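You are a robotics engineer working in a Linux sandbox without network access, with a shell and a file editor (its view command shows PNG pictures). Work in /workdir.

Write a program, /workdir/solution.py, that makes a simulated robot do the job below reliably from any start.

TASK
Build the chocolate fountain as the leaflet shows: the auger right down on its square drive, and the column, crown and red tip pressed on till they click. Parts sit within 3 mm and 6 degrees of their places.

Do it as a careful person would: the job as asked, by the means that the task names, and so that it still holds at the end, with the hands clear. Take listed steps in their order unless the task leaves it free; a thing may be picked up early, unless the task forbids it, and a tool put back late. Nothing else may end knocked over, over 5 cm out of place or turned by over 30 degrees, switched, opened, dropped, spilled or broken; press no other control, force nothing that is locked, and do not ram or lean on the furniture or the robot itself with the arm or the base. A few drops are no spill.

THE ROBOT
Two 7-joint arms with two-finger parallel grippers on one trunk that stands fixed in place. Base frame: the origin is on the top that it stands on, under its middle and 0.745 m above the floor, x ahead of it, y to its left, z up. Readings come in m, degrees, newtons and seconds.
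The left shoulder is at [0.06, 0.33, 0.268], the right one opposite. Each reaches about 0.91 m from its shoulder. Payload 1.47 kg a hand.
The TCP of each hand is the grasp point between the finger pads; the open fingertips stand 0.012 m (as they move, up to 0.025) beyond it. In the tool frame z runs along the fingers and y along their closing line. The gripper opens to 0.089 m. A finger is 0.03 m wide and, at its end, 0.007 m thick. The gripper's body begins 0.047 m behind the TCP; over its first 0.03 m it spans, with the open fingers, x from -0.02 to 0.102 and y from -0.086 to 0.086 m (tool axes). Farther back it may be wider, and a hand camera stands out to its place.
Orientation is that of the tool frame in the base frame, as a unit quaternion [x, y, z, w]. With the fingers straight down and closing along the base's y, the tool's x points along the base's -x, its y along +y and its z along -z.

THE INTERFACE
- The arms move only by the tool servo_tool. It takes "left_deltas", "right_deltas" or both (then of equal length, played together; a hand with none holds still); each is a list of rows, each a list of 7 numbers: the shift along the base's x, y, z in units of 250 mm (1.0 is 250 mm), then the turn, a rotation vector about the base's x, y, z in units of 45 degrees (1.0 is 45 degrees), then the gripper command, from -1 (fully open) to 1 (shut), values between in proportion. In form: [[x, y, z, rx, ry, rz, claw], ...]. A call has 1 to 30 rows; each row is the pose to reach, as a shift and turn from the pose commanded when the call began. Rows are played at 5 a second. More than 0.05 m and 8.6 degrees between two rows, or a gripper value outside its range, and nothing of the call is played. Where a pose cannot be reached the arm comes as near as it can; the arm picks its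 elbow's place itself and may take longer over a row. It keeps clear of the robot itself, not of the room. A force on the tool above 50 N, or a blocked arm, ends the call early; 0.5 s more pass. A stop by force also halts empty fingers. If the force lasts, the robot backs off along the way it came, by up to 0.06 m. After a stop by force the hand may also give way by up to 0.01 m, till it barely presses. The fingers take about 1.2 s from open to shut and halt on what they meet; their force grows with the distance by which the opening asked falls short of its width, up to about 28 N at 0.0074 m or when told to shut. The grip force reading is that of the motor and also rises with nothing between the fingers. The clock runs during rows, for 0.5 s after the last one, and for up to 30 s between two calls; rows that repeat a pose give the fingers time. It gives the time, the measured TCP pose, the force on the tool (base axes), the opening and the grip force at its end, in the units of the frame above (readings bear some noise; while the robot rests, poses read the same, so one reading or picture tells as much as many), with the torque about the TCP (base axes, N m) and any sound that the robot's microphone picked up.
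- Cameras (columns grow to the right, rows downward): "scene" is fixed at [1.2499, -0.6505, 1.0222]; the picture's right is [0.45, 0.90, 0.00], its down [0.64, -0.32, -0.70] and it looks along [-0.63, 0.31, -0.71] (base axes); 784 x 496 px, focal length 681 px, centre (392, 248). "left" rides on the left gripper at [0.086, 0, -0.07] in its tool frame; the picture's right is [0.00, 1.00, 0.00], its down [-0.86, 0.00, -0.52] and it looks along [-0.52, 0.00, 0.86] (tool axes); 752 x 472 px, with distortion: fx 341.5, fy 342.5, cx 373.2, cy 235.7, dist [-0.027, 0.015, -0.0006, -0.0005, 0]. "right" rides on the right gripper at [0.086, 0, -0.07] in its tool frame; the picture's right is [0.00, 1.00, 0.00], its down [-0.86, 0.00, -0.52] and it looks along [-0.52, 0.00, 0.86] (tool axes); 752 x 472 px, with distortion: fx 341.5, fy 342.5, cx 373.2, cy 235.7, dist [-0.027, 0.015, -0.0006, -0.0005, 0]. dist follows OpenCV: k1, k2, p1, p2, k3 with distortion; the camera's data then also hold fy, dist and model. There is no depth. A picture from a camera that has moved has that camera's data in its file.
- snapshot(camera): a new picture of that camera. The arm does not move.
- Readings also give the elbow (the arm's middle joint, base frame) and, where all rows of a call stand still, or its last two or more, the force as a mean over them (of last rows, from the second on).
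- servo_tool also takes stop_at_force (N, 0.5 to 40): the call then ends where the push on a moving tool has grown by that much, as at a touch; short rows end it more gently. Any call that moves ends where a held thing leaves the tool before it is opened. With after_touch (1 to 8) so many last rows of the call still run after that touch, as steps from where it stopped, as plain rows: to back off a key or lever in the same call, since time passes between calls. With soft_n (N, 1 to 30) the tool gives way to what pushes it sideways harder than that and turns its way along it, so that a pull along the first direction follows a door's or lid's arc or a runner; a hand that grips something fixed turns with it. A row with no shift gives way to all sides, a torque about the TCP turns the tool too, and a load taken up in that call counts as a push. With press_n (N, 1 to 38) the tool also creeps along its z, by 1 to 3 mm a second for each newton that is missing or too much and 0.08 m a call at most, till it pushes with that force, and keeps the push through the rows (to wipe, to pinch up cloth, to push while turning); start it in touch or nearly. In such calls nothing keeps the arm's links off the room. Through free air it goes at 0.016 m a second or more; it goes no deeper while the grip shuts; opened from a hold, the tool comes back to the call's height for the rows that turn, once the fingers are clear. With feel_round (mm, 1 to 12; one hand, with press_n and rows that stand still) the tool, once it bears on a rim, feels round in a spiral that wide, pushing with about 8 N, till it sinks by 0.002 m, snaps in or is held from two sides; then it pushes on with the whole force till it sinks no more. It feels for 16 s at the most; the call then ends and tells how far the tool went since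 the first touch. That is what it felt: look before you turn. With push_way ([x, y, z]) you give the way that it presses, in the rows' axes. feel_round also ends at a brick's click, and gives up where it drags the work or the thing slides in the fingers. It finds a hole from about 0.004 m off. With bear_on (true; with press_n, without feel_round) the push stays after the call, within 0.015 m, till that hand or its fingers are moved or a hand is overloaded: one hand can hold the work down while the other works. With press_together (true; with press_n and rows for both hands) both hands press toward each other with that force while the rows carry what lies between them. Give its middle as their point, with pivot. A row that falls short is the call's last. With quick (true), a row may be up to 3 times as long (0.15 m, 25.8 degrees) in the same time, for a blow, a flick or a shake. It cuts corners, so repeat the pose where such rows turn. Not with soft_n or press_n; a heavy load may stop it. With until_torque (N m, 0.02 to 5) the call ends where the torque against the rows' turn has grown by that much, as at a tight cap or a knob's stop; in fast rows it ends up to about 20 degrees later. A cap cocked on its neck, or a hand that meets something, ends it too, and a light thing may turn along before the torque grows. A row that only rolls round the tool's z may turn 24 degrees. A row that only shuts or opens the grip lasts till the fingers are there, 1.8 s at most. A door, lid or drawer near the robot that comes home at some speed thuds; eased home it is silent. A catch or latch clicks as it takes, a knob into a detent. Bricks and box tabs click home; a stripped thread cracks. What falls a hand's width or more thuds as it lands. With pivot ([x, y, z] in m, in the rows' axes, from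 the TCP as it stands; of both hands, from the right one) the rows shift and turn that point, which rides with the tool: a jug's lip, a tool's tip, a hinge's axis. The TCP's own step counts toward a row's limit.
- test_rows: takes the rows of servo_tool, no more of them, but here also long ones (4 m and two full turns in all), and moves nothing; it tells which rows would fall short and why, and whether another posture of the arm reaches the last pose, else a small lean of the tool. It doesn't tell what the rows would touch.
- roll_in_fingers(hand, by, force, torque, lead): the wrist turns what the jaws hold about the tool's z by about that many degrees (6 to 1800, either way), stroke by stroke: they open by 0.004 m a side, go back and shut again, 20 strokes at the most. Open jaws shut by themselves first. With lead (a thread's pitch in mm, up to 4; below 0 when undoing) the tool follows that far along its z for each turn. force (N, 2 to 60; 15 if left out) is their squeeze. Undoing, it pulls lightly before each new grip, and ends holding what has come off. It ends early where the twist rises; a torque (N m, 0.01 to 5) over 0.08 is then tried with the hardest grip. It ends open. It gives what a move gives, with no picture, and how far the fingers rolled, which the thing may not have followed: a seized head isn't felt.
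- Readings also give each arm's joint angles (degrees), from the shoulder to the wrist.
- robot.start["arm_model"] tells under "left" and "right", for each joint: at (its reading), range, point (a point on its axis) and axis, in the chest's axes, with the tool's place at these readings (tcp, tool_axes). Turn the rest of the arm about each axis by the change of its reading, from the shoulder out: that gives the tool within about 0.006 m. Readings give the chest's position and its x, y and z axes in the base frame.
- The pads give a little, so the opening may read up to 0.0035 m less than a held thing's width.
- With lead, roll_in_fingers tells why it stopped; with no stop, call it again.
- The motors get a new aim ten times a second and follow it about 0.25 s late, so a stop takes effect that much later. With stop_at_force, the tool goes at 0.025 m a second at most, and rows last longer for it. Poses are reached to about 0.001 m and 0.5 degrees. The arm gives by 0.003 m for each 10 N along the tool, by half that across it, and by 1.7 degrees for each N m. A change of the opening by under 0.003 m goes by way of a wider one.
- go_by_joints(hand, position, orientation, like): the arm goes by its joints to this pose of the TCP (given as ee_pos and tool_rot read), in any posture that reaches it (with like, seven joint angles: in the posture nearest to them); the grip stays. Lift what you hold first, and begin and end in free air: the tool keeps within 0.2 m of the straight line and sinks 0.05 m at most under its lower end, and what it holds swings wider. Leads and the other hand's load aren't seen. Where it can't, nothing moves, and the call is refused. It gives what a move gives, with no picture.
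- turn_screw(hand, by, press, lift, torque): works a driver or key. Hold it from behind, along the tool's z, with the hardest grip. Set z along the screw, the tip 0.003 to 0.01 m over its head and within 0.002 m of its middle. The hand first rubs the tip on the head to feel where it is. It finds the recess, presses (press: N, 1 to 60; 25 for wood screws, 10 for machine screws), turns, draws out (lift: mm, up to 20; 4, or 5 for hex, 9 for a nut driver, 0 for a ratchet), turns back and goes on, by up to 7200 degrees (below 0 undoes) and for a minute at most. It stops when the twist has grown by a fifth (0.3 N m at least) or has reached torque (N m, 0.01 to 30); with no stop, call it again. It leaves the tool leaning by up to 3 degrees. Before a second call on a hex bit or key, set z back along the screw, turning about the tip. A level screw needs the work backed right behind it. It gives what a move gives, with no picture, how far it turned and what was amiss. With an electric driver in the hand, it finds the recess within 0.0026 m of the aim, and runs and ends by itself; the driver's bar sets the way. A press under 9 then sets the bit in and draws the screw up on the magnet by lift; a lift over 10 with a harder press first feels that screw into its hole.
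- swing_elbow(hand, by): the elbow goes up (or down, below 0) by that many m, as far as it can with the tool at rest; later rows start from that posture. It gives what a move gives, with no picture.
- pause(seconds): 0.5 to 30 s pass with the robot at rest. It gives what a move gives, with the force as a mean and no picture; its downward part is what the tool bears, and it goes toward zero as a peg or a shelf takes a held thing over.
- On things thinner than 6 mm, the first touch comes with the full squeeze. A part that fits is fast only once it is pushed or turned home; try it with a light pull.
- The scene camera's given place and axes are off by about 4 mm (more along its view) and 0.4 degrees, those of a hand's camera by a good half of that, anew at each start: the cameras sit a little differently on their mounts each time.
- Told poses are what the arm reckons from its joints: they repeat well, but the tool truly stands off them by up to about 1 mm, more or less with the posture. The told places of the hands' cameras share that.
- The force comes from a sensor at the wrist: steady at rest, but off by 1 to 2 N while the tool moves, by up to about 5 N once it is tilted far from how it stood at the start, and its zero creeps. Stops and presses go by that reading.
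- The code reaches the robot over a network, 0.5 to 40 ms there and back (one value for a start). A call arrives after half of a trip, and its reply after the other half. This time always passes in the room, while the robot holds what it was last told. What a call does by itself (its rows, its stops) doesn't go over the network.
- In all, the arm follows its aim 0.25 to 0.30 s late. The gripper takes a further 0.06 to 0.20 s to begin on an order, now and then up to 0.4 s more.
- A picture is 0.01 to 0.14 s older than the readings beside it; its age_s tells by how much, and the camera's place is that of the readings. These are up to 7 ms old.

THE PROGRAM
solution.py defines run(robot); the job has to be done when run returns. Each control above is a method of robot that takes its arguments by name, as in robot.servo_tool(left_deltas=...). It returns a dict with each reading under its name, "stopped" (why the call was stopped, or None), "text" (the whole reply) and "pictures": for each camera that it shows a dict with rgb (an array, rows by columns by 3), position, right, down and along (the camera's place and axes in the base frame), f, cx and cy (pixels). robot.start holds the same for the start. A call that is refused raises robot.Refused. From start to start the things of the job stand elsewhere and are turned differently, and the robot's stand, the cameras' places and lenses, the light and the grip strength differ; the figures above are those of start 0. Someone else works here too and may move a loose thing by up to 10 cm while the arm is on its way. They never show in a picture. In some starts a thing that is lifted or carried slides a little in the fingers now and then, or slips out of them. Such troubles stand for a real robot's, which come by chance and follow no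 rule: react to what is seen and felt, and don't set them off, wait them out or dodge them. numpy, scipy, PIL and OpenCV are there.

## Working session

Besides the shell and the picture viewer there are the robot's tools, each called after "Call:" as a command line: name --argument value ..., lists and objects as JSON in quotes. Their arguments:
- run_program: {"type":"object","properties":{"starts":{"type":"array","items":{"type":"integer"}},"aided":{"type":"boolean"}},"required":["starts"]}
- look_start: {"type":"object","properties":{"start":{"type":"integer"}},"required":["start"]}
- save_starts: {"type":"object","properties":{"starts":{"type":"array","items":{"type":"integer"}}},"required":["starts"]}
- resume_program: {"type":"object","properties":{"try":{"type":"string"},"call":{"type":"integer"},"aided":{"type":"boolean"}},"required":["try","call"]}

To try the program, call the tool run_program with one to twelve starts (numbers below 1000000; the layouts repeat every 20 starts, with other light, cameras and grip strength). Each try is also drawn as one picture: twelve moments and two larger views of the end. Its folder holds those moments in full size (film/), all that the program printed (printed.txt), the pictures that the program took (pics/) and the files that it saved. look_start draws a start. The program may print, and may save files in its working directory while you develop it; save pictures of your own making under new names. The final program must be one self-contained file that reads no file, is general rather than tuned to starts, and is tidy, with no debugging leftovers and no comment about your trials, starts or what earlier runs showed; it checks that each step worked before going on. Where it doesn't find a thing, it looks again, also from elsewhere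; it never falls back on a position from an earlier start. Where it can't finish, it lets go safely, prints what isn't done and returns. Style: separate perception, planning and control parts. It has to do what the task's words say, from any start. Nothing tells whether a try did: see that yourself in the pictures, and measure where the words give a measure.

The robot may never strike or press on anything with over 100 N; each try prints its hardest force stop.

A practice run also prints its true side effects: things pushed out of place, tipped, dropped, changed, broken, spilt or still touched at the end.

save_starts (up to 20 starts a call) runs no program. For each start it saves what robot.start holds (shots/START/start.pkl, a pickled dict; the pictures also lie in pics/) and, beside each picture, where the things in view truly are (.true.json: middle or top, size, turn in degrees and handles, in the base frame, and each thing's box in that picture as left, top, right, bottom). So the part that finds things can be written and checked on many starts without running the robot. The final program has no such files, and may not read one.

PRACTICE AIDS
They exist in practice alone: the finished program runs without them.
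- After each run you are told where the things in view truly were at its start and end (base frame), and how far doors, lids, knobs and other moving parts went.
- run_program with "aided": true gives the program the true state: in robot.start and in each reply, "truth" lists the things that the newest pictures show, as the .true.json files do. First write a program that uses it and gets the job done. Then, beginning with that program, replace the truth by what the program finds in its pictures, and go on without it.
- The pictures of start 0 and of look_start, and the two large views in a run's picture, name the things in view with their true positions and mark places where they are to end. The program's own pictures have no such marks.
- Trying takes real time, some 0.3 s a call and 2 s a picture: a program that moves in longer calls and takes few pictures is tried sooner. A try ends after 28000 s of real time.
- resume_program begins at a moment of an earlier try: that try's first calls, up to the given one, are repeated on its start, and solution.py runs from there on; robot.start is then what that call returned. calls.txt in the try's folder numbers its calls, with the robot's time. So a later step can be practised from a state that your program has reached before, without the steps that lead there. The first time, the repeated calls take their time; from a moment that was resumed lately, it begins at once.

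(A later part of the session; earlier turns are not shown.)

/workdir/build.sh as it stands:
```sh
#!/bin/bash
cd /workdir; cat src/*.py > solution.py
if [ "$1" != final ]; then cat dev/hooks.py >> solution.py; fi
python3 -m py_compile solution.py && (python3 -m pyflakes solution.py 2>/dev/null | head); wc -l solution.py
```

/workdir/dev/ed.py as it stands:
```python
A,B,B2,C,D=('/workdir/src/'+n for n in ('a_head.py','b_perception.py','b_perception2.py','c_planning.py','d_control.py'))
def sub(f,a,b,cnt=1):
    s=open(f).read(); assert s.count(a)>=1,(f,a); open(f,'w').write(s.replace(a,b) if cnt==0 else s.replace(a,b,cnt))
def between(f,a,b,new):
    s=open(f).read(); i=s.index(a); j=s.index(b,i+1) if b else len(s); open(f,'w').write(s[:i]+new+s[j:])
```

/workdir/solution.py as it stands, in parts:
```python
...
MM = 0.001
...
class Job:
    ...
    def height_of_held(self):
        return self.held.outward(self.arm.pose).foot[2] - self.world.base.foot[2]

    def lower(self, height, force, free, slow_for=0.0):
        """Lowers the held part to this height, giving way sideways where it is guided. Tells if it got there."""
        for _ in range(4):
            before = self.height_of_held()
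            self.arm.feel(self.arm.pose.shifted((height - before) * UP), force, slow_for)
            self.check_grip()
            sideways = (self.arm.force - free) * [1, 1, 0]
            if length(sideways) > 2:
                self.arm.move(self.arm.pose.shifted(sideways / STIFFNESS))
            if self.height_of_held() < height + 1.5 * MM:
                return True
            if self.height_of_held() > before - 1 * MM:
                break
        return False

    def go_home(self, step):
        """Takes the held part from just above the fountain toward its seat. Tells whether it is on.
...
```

```bash
cd /workdir; grep -B5 -A5 "set_opening<go_home" runs/053_start732/log.txt | cut -c1-175; ./build.sh final; cp solution.py tmp/final_v12.py; md5sum solution.py; grep -n "open(\|pickle\|import \|start [0-9]\|trial\|debug\|TODO" solution.py; sed -n '/^def take_stock/,/^# ====/p' solution.py; sed -n '/^def cup_round/,/^def find_fallen/p' solution.py; python3 -m pyflakes solution.py
```

```text
310.4 #159 move<lower<go_home [ 486.9 -261.7  247.5] [-120.   -42.3    0.3] F [0.2 1.4 0.1] w40.4 q   foot[ 491.2 -257.2  216.1]  
312.0 #160 feel<lower<go_home [ 487.  -261.2  231.6] [-120.   -42.3    0.3] F [ 0.7  1.3 -0.4] w40.4 q   foot[ 491.3 -256.7  200.2] stopped in row 5 (right hand): the force on
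313.3 #161 feel<lower<go_home [ 487.1 -261.3  223.2] [-120.   -42.3    0.3] F [ 0.1  1.5 -0.7] w40.4 q   foot[ 491.4 -256.8  191.8] stopped in row 4 (right hand): the force on
314.4 #162 feel<lower<go_home [ 487.1 -261.4  217.4] [-120.   -42.3    0.3] F [ 0.4  1.2 -0.4] w40.4 q   foot[ 491.4 -256.9  186. ] stopped in row 3 (right hand): the force on
315.7 #163 feel<lower<go_home [ 487.1 -261.3  210.9] [-120.   -42.3    0.3] F [-0.2  1.2 -0.4] w40.4 q   foot[ 491.4 -256.8  179.5] stopped in row 3 (right hand): the force on
317.0 #164 set_opening<go_home<put_on [ 487.2 -261.2  210.9] [-120.   -42.3    0.3] F [-0.1  1.  -0.1] w40.4 q   foot[ 491.5 -256.7  179.5]  
318.4 #165 feel<lower<go_home [ 487.  -261.2  207.4] [-120.   -42.3    0.3] F [0.  0.4 0.4] w40.4 q   foot[ 491.3 -256.7  176. ]  
320.2 #166 feel<go_home<put_on [ 487.3 -261.3  202.4] [-120.   -42.3    0.3] F [-0.4  0.8  0.6] w40.4 q   foot[ 491.6 -256.8  171. ] stopped in row 7 (right hand): the force o
321.4 #167 set_opening<let_go<put_on [ 487.2 -261.2  202.3] [-120.   -42.3    0.3] F [-0.5  0.7  0.1] w52.4 q    
321.4 #168 LOOK 39 put_on
321.4 #168    locate find_on_fountain<find_on_fountain<put_on spacer@[ 490.7 -257.9  170.3] t0.0 s0.86 moved [-0.4 -0.1 -1.7] 0.0deg
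2151 solution.py
a56d78698c7bd6450896ca58577b4063  solution.py
7:from collections import Counter
8:from contextlib import suppress
9:from dataclasses import dataclass, field, replace
10:from functools import cached_property, lru_cache
11:from typing import NamedTuple
13:import cv2
14:import numpy as np
15:from scipy.ndimage import binary_fill_holes
16:from scipy.spatial.distance import cdist
17:from scipy.spatial.transform import Rotation
def take_stock(parts, views, world):
    """Seeks these parts and the holders. Gives what lies about, and whether the next part is on the fountain already."""
    standing = find_standing(parts + still_missing([CUP, PEG], world.fixed), views, world)
    found = [thing for thing in standing if is_sure(thing, world) or thing.shape not in parts]
    missing, seated = still_missing(parts, found), world.seated(STEPS[world.done])
    in_place = seated.shape in missing and find_on_fountain(seated, views, world.things, 0.3 if seated.shape is AUGER else 0.45)
    if in_place:
        missing.remove(seated.shape)
        world = replace(world, done=world.done + 1)
    for shape in sorted(missing, key=lambda shape: -shape.radius * shape.height):
        doubtful = [thing for thing in standing if thing.shape is shape and not any(overlap(thing, other) for other in found)]
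        fallen = find_fallen(shape, views, replace(world, loose=tuple(found)))
        around = [*world.things, *found]
        cup = fallen and shape is AUGER and still_missing([CUP], around) and cup_round(fallen, views, around)
        if cup:
            found += [cup, auger_in(cup, views, around)]
        elif fallen and all(fallen.support > thing.support + 0.04 or was_missed(thing, world) for thing in doubtful):
            found.append(fallen)
        else:
            found += doubtful[:1]
    return found, in_place


# ======================================================================================================
def cup_round(auger, views, others):
    """The cup round the lower end of an auger that was found standing by itself, or None."""
    lower_end = min(auger.foot, auger.point(AUGER.height), key=lambda end: end[2])
    cup = locate(resting_belief(Thing(CUP, np.r_[lower_end[:2], Board.HEIGHT])), views, others)
    return cup if abs(auger.axis[2]) > 0.95 and convincing(cup, views, others) else None
def find_fallen(shape, views, world):
python3.13: No module named pyflakes
```

```bash
cd /workdir; python3 - <<'E'
import sys; sys.path.insert(0,'dev')
from ed import *
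sub(D,'''            if self.height_of_held() > before - 1 * MM:
                break
        return False
''','''            if self.height_of_held() > before - 1 * MM:
                break
            slow_for = before - height
        return False
''')
sub(D,'''        """Lowers the held part to this height, giving way sideways where it is guided. Tells if it got there."""
''','''        """Lowers the held part to this height, giving way sideways and creeping on where it rubs. Tells if it got there."""
''')
E
./build.sh final; cp solution.py tmp/final_v13.py; cp -r src src_v13; md5sum solution.py; sed -n '/    def lower/,/    def put_on/p' solution.py
```

```text
2152 solution.py
b4a75cdee0ae4a57e26a17d4c62dd4bf  solution.py
    def lower(self, height, force, free, slow_for=0.0):
        """Lowers the held part to this height, giving way sideways and creeping on where it rubs. Tells if it got there."""
        for _ in range(4):
            before = self.height_of_held()
            self.arm.feel(self.arm.pose.shifted((height - before) * UP), force, slow_for)
            self.check_grip()
            sideways = (self.arm.force - free) * [1, 1, 0]
            if length(sideways) > 2:
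                self.arm.move(self.arm.pose.shifted(sideways / STIFFNESS))
            if self.height_of_held() < height + 1.5 * MM:
                return True
            if self.height_of_held() > before - 1 * MM:
                break
            slow_for = before - height
        return False

    def go_home(self, step):
        """Takes the held part from just above the fountain toward its seat. Tells whether it is on.

        A ring that rubs as it enters creeps on down the column; one that sticks is held loosely so that it rights itself.
        """
        free, stops = self.arm.force, self.arm.stops
        inside = max(step.entry - 10 * MM, step.seat + 4 * MM)
        on = self.lower(inside, 4, free, slow_for=step.entry + 3 * MM - inside)
        if step.shape is TIP or (on and step.clicks):
            clicked = self.arm.press(self.height_of_held() - step.seat, free, latches(self.world.done + 1))
            on = clicked or self.height_of_held() < step.entry - 2.5 * MM
        elif on and step.shape is AUGER:
            self.lower(release_height(self.world, self.held), 4, free)
        elif on:
            creep = step.entry if self.arm.stops > stops else 0.0
            if not self.lower(step.seat + 4 * MM, 4.5, free, slow_for=creep):
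                self.arm.set_opening(HOLDS[step.shape].width - 3 * MM)
                self.lower(step.seat + 4 * MM, 9, free, slow_for=step.entry)
            self.arm.feel(self.arm.pose.shifted(-9 * MM * UP), 3, slow_for=9 * MM)
        self.arm.ease_off(free)
        self.check_grip()
        return on

    def put_on(self, ways):
```

Call:
run_program --starts '[801,802,804,805,806,809,812,815,817,819]'

```text
start 801: the program ran to its end; ended at 467 s after 257 calls; force stops 0; side effects: none; picture: runs/054_start801/film.png
truly, at the start (base frame, m): white auger middle [0.82, -0.085, 0.099], turned 0.0 degrees; brown spacer middle [0.311, -0.26, 0.019], turned -165.0 degrees; large fountain tier middle [0.48, -0.1, 0.023], turned 0.0 degrees; brown spacer middle [0.347, -0.172, 0.019], turned 64.0 degrees; medium fountain tier middle [0.702, -0.091, 0.023], turned 74.0 degrees; brown spacer middle [0.731, -0.375, 0.009], turned 118.0 degrees; small fountain tier middle [0.308, -0.018, 0.019], turned 173.0 degrees; fountain column middle [0.37, -0.38, 0.081], turned -67.0 degrees; copper crown middle [0.732, -0.213, 0.019], turned -22.0 degrees; red auger tip middle [0.605, -0.107, 0.02], turned 41.0 degrees; chocolate fountain base middle [0.59, -0.255, 0.052], turned 0.0 degrees; blue party board middle [0.59, -0.195, 0.028], turned 0.0 degrees
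truly, at the end (base frame, m): white auger middle [0.59, -0.255, 0.153], turned 81.0 degrees; brown spacer middle [0.59, -0.255, 0.093], turned -180.0 degrees; large fountain tier middle [0.59, -0.255, 0.115], turned -15.0 degrees; brown spacer middle [0.59, -0.255, 0.137], turned 94.0 degrees; medium fountain tier middle [0.59, -0.255, 0.159], turned 45.0 degrees; brown spacer middle [0.59, -0.255, 0.181], turned 114.0 degrees; small fountain tier middle [0.59, -0.255, 0.203], turned 158.0 degrees; fountain column middle [0.59, -0.255, 0.145], turned -67.0 degrees; copper crown middle [0.59, -0.255, 0.227], turned -29.0 degrees; red auger tip middle [0.59, -0.255, 0.242], turned 41.0 degrees; chocolate fountain base middle [0.59, -0.255, 0.052], turned 0.0 degrees
Looking again: the crown is not where it was.
The fountain is built.

start 802: the program ran to its end; ended at 504 s after 275 calls; force stops 0; side effects: none; picture: runs/054_start802/film.png
truly, at the start (base frame, m): white auger middle [0.82, -0.085, 0.099], turned 0.0 degrees; brown spacer middle [0.356, -0.374, 0.009], turned -144.0 degrees; large fountain tier middle [0.48, -0.1, 0.023], turned 0.0 degrees; brown spacer middle [0.338, -0.194, 0.019], turned -169.0 degrees; medium fountain tier middle [0.68, -0.095, 0.023], turned 0.0 degrees; brown spacer middle [0.878, -0.187, 0.019], turned 9.0 degrees; small fountain tier middle [0.294, -0.083, 0.023], turned 70.0 degrees; fountain column middle [0.459, -0.366, 0.081], turned 64.0 degrees; copper crown middle [0.75, -0.355, 0.018], turned 50.0 degrees; red auger tip middle [0.718, -0.211, 0.02], turned -108.0 degrees; chocolate fountain leaflet middle [0.639, 0.08, 0.133], turned 1.0 degrees; chocolate fountain base middle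 [0.59, -0.255, 0.052], turned 0.0 degrees; blue party board middle [0.59, -0.195, 0.028], turned 0.0 degrees
truly, at the end (base frame, m): white auger middle [0.59, -0.255, 0.153], turned 90.0 degrees; large fountain tier middle [0.59, -0.256, 0.115], turned -16.0 degrees; brown spacer middle [0.589, -0.255, 0.137], turned -139.0 degrees; medium fountain tier middle [0.59, -0.254, 0.159], turned -30.0 degrees; brown spacer middle [0.59, -0.256, 0.181], turned -67.0 degrees; small fountain tier middle [0.59, -0.255, 0.203], turned 47.0 degrees; fountain column middle [0.59, -0.255, 0.145], turned 63.0 degrees; copper crown middle [0.59, -0.255, 0.227], turned 53.0 degrees; red auger tip middle [0.59, -0.255, 0.242], turned -122.0 degrees; chocolate fountain base middle [0.59, -0.255, 0.052], turned 0.0 degrees
Looking again: the small tier is not in the fingers.
The fountain is built.

start 804: the program ran to its end; ended at 491 s after 268 calls; force stops 0; side effects: none; picture: runs/054_start804/film.png
truly, at the start (base frame, m): white auger middle [0.72, -0.085, 0.099], turned 0.0 degrees; brown spacer middle [0.157, -0.1, 0.009], turned -157.0 degrees; large fountain tier middle [0.38, -0.1, 0.023], turned 0.0 degrees; brown spacer middle [0.175, -0.196, 0.018], turned 115.0 degrees; medium fountain tier middle [0.644, -0.086, 0.023], turned -1.0 degrees; brown spacer middle [0.768, -0.122, 0.019], turned 169.0 degrees; small fountain tier middle [0.32, -0.216, 0.023], turned 84.0 degrees; fountain column middle [0.216, -0.287, 0.091], turned -62.0 degrees; copper crown middle [0.631, -0.294, 0.019], turned 106.0 degrees; red auger tip middle [0.684, -0.163, 0.02], turned 33.0 degrees; chocolate fountain leaflet middle [0.47, 0.112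, 0.133], turned 1.0 degrees; chocolate fountain base middle [0.49, -0.255, 0.052], turned 0.0 degrees; blue party board middle [0.49, -0.195, 0.028], turned 0.0 degrees
truly, at the end (base frame, m): white auger middle [0.49, -0.255, 0.153], turned -3.0 degrees; large fountain tier middle [0.489, -0.255, 0.115], turned 30.0 degrees; medium fountain tier middle [0.49, -0.255, 0.159], turned -16.0 degrees; brown spacer middle [0.49, -0.255, 0.181], turned 168.0 degrees; small fountain tier middle [0.49, -0.255, 0.203], turned 89.0 degrees; fountain column middle [0.49, -0.255, 0.145], turned -62.0 degrees; copper crown middle [0.49, -0.255, 0.227], turned 105.0 degrees; red auger tip middle [0.49, -0.255, 0.242], turned 31.0 degrees; chocolate fountain base middle [0.49, -0.255, 0.052], turned 0.0 degrees; chocolate fountain leaflet middle [0.47, 0.112, 0.133], turned 1.0 degrees; blue party board middle [0.49, -0.195, 0.028], turned 0.0 degrees
Looking again: the spacer is not where it was.
Looking again: the spacer is not where it was.
The fountain is built.

start 805: the program ran to its end; ended at 494 s after 278 calls; force stops 0; side effects: none; picture: runs/054_start805/film.png
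truly, at the start (base frame, m): white auger middle [0.82, -0.085, 0.099], turned 0.0 degrees; brown spacer middle [0.587, -0.047, 0.019], turned 122.0 degrees; large fountain tier middle [0.48, -0.1, 0.023], turned 0.0 degrees; brown spacer middle [0.361, -0.37, 0.014], turned 88.0 degrees; medium fountain tier middle [0.68, -0.095, 0.023], turned 0.0 degrees; brown spacer middle [0.885, -0.137, 0.019], turned -64.0 degrees; small fountain tier middle [0.303, -0.139, 0.023], turned 68.0 degrees; fountain column middle [0.346, -0.261, 0.091], turned -73.0 degrees; copper crown middle [0.737, -0.37, 0.014], turned -121.0 degrees; red auger tip middle [0.769, -0.241, 0.02], turned -129.0 degrees; chocolate fountain leaflet middle [0.607, 0.103, 0.133], turned 0.0 degrees; chocolate fountain base middle [0.59, -0.255, 0.052], turned 0.0 degrees; blue party board middle [0.59, -0.195, 0.028], turned 0.0 degrees
truly, at the end (base frame, m): white auger middle [0.59, -0.255, 0.153], turned 90.0 degrees; brown spacer middle [0.59, -0.255, 0.181], turned 78.0 degrees; large fountain tier middle [0.59, -0.256, 0.115], turned -15.0 degrees; medium fountain tier middle [0.59, -0.255, 0.159], turned -15.0 degrees; brown spacer middle [0.59, -0.255, 0.137], turned 177.0 degrees; small fountain tier middle [0.59, -0.255, 0.203], turned 69.0 degrees; fountain column middle [0.59, -0.255, 0.145], turned -74.0 degrees; copper crown middle [0.59, -0.255, 0.227], turned -90.0 degrees; red auger tip middle [0.59, -0.255, 0.242], turned -127.0 degrees; chocolate fountain base middle [0.59, -0.255, 0.052], turned 0.0 degrees
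The fountain is built.

start 806: the program ran to its end; ended at 375 s after 211 calls; force stops 0; side effects: none; picture: runs/054_start806/film.png
truly, at the start (base frame, m): white auger middle [0.72, -0.085, 0.099], turned 0.0 degrees; brown spacer middle [0.205, -0.003, 0.009], turned 105.0 degrees; large fountain tier middle [0.38, -0.1, 0.023], turned 0.0 degrees; brown spacer middle [0.169, -0.274, 0.016], turned 19.0 degrees; medium fountain tier middle [0.815, -0.107, 0.02], turned -155.0 degrees; brown spacer middle [0.762, -0.23, 0.019], turned -116.0 degrees; small fountain tier middle [0.211, -0.111, 0.023], turned 147.0 degrees; fountain column middle [0.307, -0.259, 0.091], turned -177.0 degrees; copper crown middle [0.688, -0.327, 0.019], turned 57.0 degrees; red auger tip middle [0.609, -0.154, 0.02], turned 118.0 degrees; chocolate fountain leaflet middle [0.531, 0.116, 0.133], turned 1.0 degrees; chocolate fountain base middle [0.49, -0.255, 0.052], turned 0.0 degrees; blue party board middle [0.49, -0.195, 0.028], turned 0.0 degrees
truly, at the end (base frame, m): white auger middle [0.49, -0.255, 0.153], turned -2.0 degrees; large fountain tier middle [0.49, -0.255, 0.115], turned 45.0 degrees; medium fountain tier middle [0.49, -0.255, 0.159], turned -169.0 degrees; small fountain tier middle [0.49, -0.255, 0.203], turned 163.0 degrees; fountain column middle [0.49, -0.255, 0.145], turned -176.0 degrees; copper crown middle [0.49, -0.255, 0.227], turned 57.0 degrees; red auger tip middle [0.49, -0.255, 0.242], turned 118.0 degrees; chocolate fountain base middle [0.49, -0.255, 0.052], turned 0.0 degrees; blue party board middle [0.49, -0.195, 0.028], turned 0.0 degrees
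The fountain is built.

start 809: the program ran to its end; ended at 555 s after 297 calls; force stops 0; side effects: none; picture: runs/054_start809/film.png
truly, at the start (base frame, m): white auger middle [0.82, -0.085, 0.099], turned 0.0 degrees; brown spacer middle [0.294, -0.165, 0.019], turned -81.0 degrees; large fountain tier middle [0.48, -0.1, 0.023], turned 0.0 degrees; brown spacer middle [0.452, -0.318, 0.019], turned -65.0 degrees; medium fountain tier middle [0.68, -0.095, 0.023], turned 0.0 degrees; brown spacer middle [0.862, -0.21, 0.019], turned 28.0 degrees; small fountain tier middle [0.313, -0.025, 0.02], turned -111.0 degrees; fountain column middle [0.388, -0.332, 0.091], turned -40.0 degrees; copper crown middle [0.774, -0.278, 0.019], turned -18.0 degrees; red auger tip middle [0.706, -0.209, 0.02], turned -75.0 degrees; chocolate fountain base middle [0.59, -0.255, 0.052], turned 0.0 degrees; blue party board middle [0.59, -0.195, 0.028], turned 0.0 degrees; chocolate fountain leaflet middle [0.705, 0.12, 0.133], turned -5.0 degrees
truly, at the end (base frame, m): white auger middle [0.59, -0.255, 0.153], turned 82.0 degrees; brown spacer middle [0.59, -0.256, 0.137], turned -20.0 degrees; large fountain tier middle [0.59, -0.255, 0.115], turned 1.0 degrees; brown spacer middle [0.591, -0.255, 0.181], turned -80.0 degrees; medium fountain tier middle [0.591, -0.255, 0.159], turned -15.0 degrees; small fountain tier middle [0.59, -0.255, 0.203], turned -135.0 degrees; fountain column middle [0.59, -0.255, 0.145], turned -39.0 degrees; copper crown middle [0.59, -0.255, 0.227], turned -18.0 degrees; red auger tip middle [0.59, -0.255, 0.243], turned -50.0 degrees; chocolate fountain base middle [0.59, -0.255, 0.052], turned 0.0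 degrees
Looking again: the red tip is not where it was.
Looking again: the small tier is not in the fingers.
The fountain is built.

start 812: the program ran to its end; ended at 374 s after 204 calls; force stops 0; side effects: none; picture: runs/054_start812/film.png
truly, at the start (base frame, m): white auger middle [0.72, -0.085, 0.099], turned 0.0 degrees; brown spacer middle [0.168, -0.126, 0.015], turned -175.0 degrees; large fountain tier middle [0.306, -0.203, 0.023], turned 173.0 degrees; brown spacer middle [0.206, -0.359, 0.016], turned 126.0 degrees; medium fountain tier middle [0.561, -0.09, 0.023], turned 16.0 degrees; brown spacer middle [0.792, -0.03, 0.015], turned -119.0 degrees; small fountain tier middle [0.283, -0.063, 0.023], turned -72.0 degrees; fountain column middle [0.436, -0.381, 0.081], turned -132.0 degrees; copper crown middle [0.653, -0.259, 0.019], turned 125.0 degrees; red auger tip middle [0.699, -0.153, 0.02], turned 7.0 degrees; chocolate fountain leaflet middle [0.487, 0.105, 0.133], turned -1.0 degrees; chocolate fountain base middle [0.49, -0.255, 0.052], turned 0.0 degrees; blue party board middle [0.49, -0.195, 0.028], turned 0.0 degrees
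truly, at the end (base frame, m): white auger middle [0.49, -0.255, 0.153], turned 2.0 degrees; large fountain tier middle [0.491, -0.255, 0.115], turned 173.0 degrees; medium fountain tier middle [0.49, -0.255, 0.159], turned -14.0 degrees; brown spacer middle [0.49, -0.255, 0.181], turned -74.0 degrees; small fountain tier middle [0.49, -0.255, 0.203], turned -73.0 degrees; fountain column middle [0.49, -0.255, 0.145], turned -131.0 degrees; copper crown middle [0.49, -0.255, 0.227], turned 126.0 degrees; red auger tip middle [0.49, -0.255, 0.242], turned 5.0 degrees; chocolate fountain base middle [0.49, -0.255, 0.052], turned 0.0 degrees; chocolate fountain leaflet middle [0.487, 0.105, 0.133], turned -1.0 degrees; blue party board middle [0.49, -0.195, 0.028], turned 0.0 degrees
The fountain is built.

start 815: the program ran to its end; ended at 393 s after 221 calls; force stops 0; side effects: none; picture: runs/054_start815/film.png
truly, at the start (base frame, m): white auger middle [0.77, -0.085, 0.099], turned 0.0 degrees; brown spacer middle [0.216, -0.262, 0.015], turned -4.0 degrees; large fountain tier middle [0.43, -0.1, 0.023], turned 0.0 degrees; brown spacer middle [0.397, -0.328, 0.019], turned 73.0 degrees; medium fountain tier middle [0.666, -0.08, 0.023], turned -133.0 degrees; brown spacer middle [0.823, -0.099, 0.019], turned -115.0 degrees; small fountain tier middle [0.226, -0.127, 0.022], turned -141.0 degrees; fountain column middle [0.296, -0.218, 0.091], turned -81.0 degrees; copper crown middle [0.692, -0.257, 0.019], turned 45.0 degrees; red auger tip middle [0.556, -0.106, 0.02], turned -154.0 degrees; chocolate fountain leaflet middle [0.532, 0.105, 0.133], turned 2.0 degrees; chocolate fountain base middle [0.54, -0.255, 0.052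], turned 0.0 degrees; blue party board middle [0.54, -0.195, 0.028], turned 0.0 degrees
truly, at the end (base frame, m): white auger middle [0.54, -0.255, 0.153], turned 2.0 degrees; large fountain tier middle [0.54, -0.255, 0.115], turned 45.0 degrees; brown spacer middle [0.54, -0.255, 0.137], turned 66.0 degrees; medium fountain tier middle [0.54, -0.254, 0.159], turned -163.0 degrees; brown spacer middle [0.54, -0.255, 0.181], turned -146.0 degrees; small fountain tier middle [0.54, -0.255, 0.203], turned -122.0 degrees; fountain column middle [0.54, -0.255, 0.145], turned -81.0 degrees; copper crown middle [0.54, -0.255, 0.227], turned 45.0 degrees; red auger tip middle [0.54, -0.255, 0.242], turned -152.0 degrees; chocolate fountain base middle [0.54, -0.255, 0.052], turned 0.0 degrees
The fountain is built.

start 817: the program ran to its end; ended at 445 s after 246 calls; force stops 0; side effects: none; picture: runs/054_start817/film.png
truly, at the start (base frame, m): white auger middle [0.82, -0.085, 0.099], turned 0.0 degrees; brown spacer middle [0.268, -0.274, 0.015], turned 89.0 degrees; large fountain tier middle [0.48, -0.1, 0.023], turned 0.0 degrees; brown spacer middle [0.29, -0.152, 0.019], turned -126.0 degrees; medium fountain tier middle [0.712, -0.101, 0.023], turned -90.0 degrees; brown spacer middle [0.845, 0.001, 0.009], turned -91.0 degrees; small fountain tier middle [0.306, -0.01, 0.018], turned 25.0 degrees; fountain column middle [0.43, -0.281, 0.091], turned -144.0 degrees; copper crown middle [0.774, -0.275, 0.019], turned -45.0 degrees; red auger tip middle [0.724, -0.19, 0.02], turned -114.0 degrees; chocolate fountain base middle [0.59, -0.255, 0.052], turned 0.0 degrees; blue party board middle [0.59, -0.195, 0.028],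 turned 0.0 degrees; chocolate fountain leaflet middle [0.583, 0.09, 0.133], turned 0.0 degrees
truly, at the end (base frame, m): white auger middle [0.59, -0.255, 0.153], turned 97.0 degrees; brown spacer middle [0.59, -0.255, 0.137], turned 135.0 degrees; large fountain tier middle [0.59, -0.255, 0.115], turned -30.0 degrees; brown spacer middle [0.59, -0.254, 0.093], turned -155.0 degrees; medium fountain tier middle [0.591, -0.255, 0.159], turned -121.0 degrees; brown spacer middle [0.59, -0.255, 0.181], turned -84.0 degrees; small fountain tier middle [0.591, -0.255, 0.203], turned 11.0 degrees; fountain column middle [0.59, -0.255, 0.145], turned -144.0 degrees; copper crown middle [0.59, -0.255, 0.227], turned -45.0 degrees; red auger tip middle [0.59, -0.255, 0.243], turned -115.0 degrees; chocolate fountain base middle [0.59, -0.255, 0.052], turned 0.0 degrees
The fountain is built.

start 819: the program ran to its end; ended at 404 s after 234 calls; force stops 0; side effects: none; picture: runs/054_start819/film.png
truly, at the start (base frame, m): white auger middle [0.82, -0.085, 0.099], turned 0.0 degrees; brown spacer middle [0.335, -0.157, 0.019], turned 88.0 degrees; large fountain tier middle [0.48, -0.1, 0.023], turned 0.0 degrees; brown spacer middle [0.308, -0.285, 0.019], turned 25.0 degrees; medium fountain tier middle [0.718, -0.081, 0.023], turned -82.0 degrees; brown spacer middle [0.756, -0.219, 0.019], turned -85.0 degrees; small fountain tier middle [0.253, -0.048, 0.018], turned -52.0 degrees; fountain column middle [0.415, -0.278, 0.091], turned -135.0 degrees; copper crown middle [0.764, -0.361, 0.016], turned -18.0 degrees; red auger tip middle [0.71, -0.174, 0.02], turned 20.0 degrees; chocolate fountain base middle [0.59, -0.255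, 0.052], turned 0.0 degrees; blue party board middle [0.59, -0.195, 0.028], turned 0.0 degrees; chocolate fountain leaflet middle [0.617, 0.146, 0.133], turned 11.0 degrees
truly, at the end (base frame, m): white auger middle [0.59, -0.255, 0.153], turned 90.0 degrees; brown spacer middle [0.59, -0.255, 0.137], turned 104.0 degrees; large fountain tier middle [0.59, -0.255, 0.115], turned -12.0 degrees; brown spacer middle [0.59, -0.255, 0.093], turned -4.0 degrees; medium fountain tier middle [0.59, -0.255, 0.159], turned -95.0 degrees; brown spacer middle [0.59, -0.255, 0.181], turned -91.0 degrees; small fountain tier middle [0.59, -0.256, 0.203], turned 23.0 degrees; fountain column middle [0.59, -0.255, 0.145], turned -134.0 degrees; copper crown middle [0.59, -0.255, 0.227], turned -23.0 degrees; red auger tip middle [0.59, -0.255, 0.242], turned 41.0 degrees; chocolate fountain base middle [0.59, -0.255, 0.052], turned 0.0 degrees
The fountain is built.
```

View /workdir/runs/054_start809/film.png

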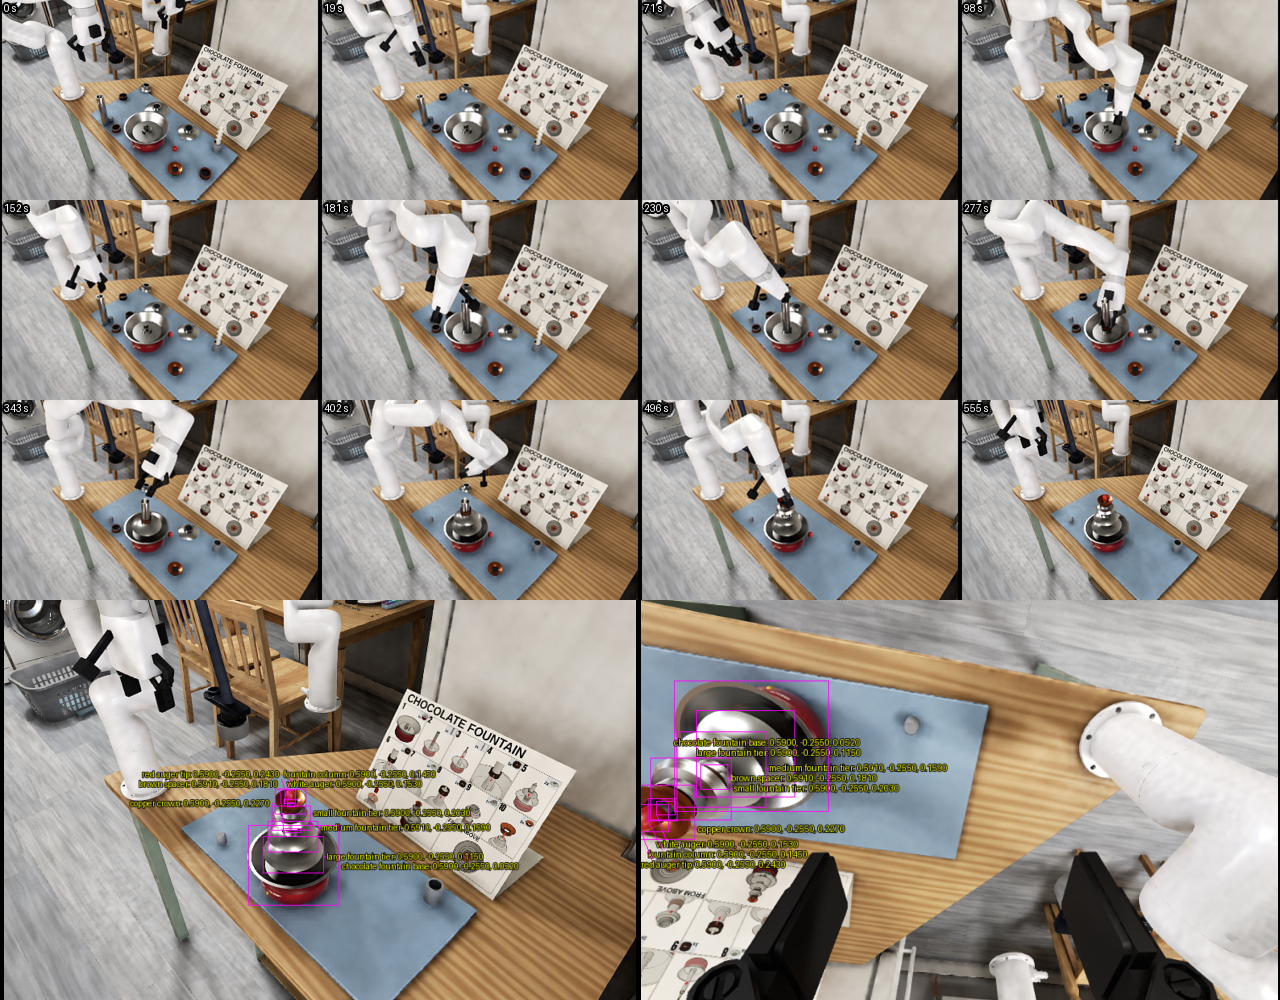

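View /workdir/runs/054_start806/film.png

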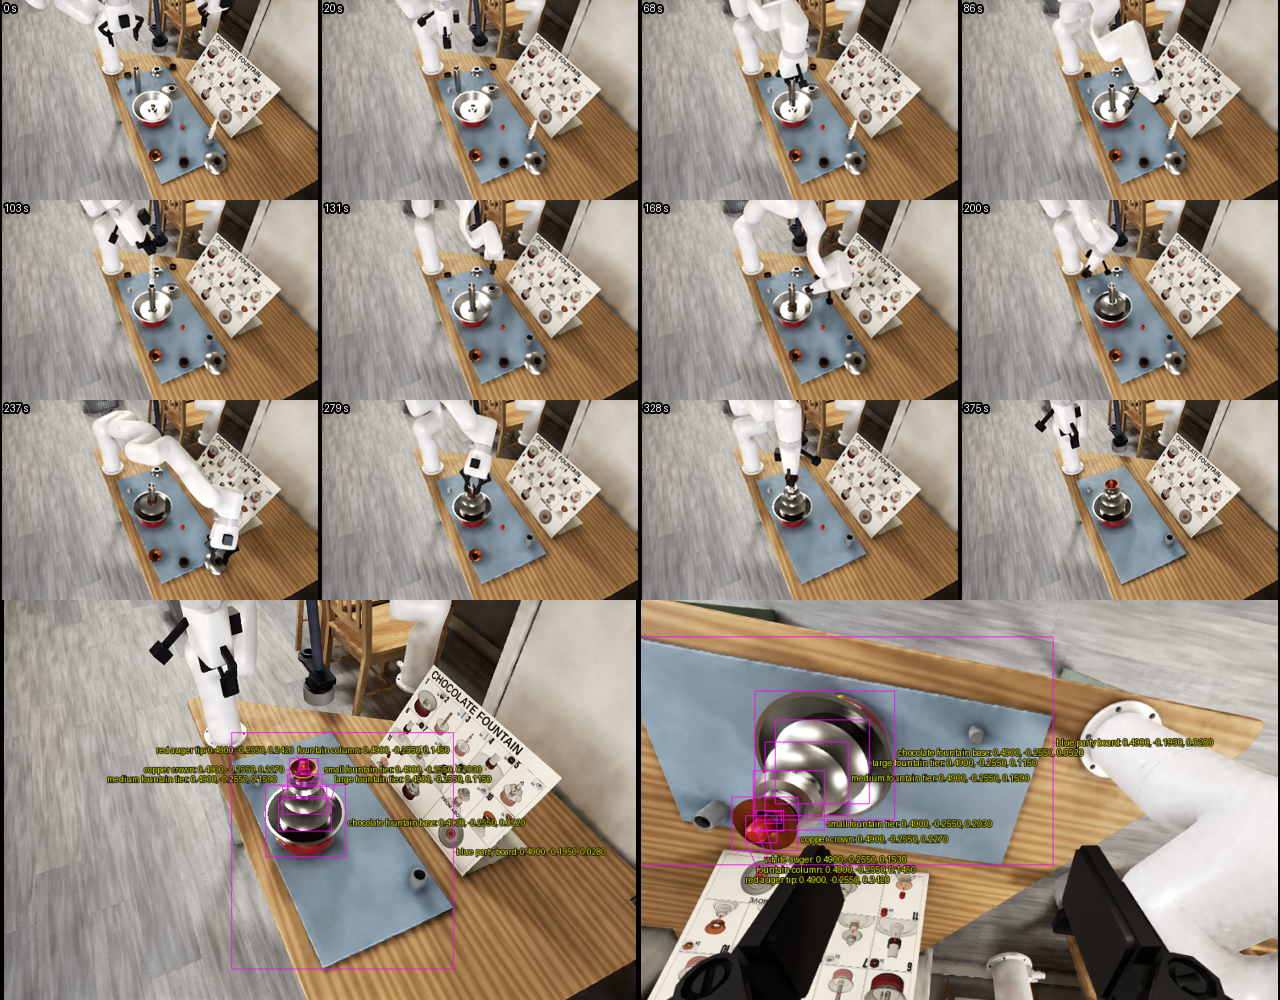

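```bash
cd /workdir; md5sum solution.py runs/054_start819/solution.py; tail -14 solution.py; grep -c "_log\|pickle\|open(" solution.py
```

```text
b4a75cdee0ae4a57e26a17d4c62dd4bf  solution.py
b4a75cdee0ae4a57e26a17d4c62dd4bf  runs/054_start819/solution.py
                print(f'While withdrawing: {reason}.')


def run(robot):
    park_left_arm(robot)
    job = Job(robot)
    try:
        job.build()
    except (Unfinished, robot.Refused) as reason:
        left = ', '.join(step.shape.name for step in STEPS[job.world.done:])
        print(f'Not finished: {reason}. Still to be put on: {left or "nothing"}.')
    else:
        print('The fountain is built.')
    job.withdraw()
0
```

```bash
cd /workdir && md5sum solution.py tmp/final_v13.py && python3 -c "import ast;ast.parse(open('solution.py').read());print('parses')" && wc -l solution.py && grep -nE "open\(|pickle|truth|imwrite|np\.save|np\.load" solution.py | head
```

```text
b4a75cdee0ae4a57e26a17d4c62dd4bf  solution.py
b4a75cdee0ae4a57e26a17d4c62dd4bf  tmp/final_v13.py
parses
2152 solution.py
```

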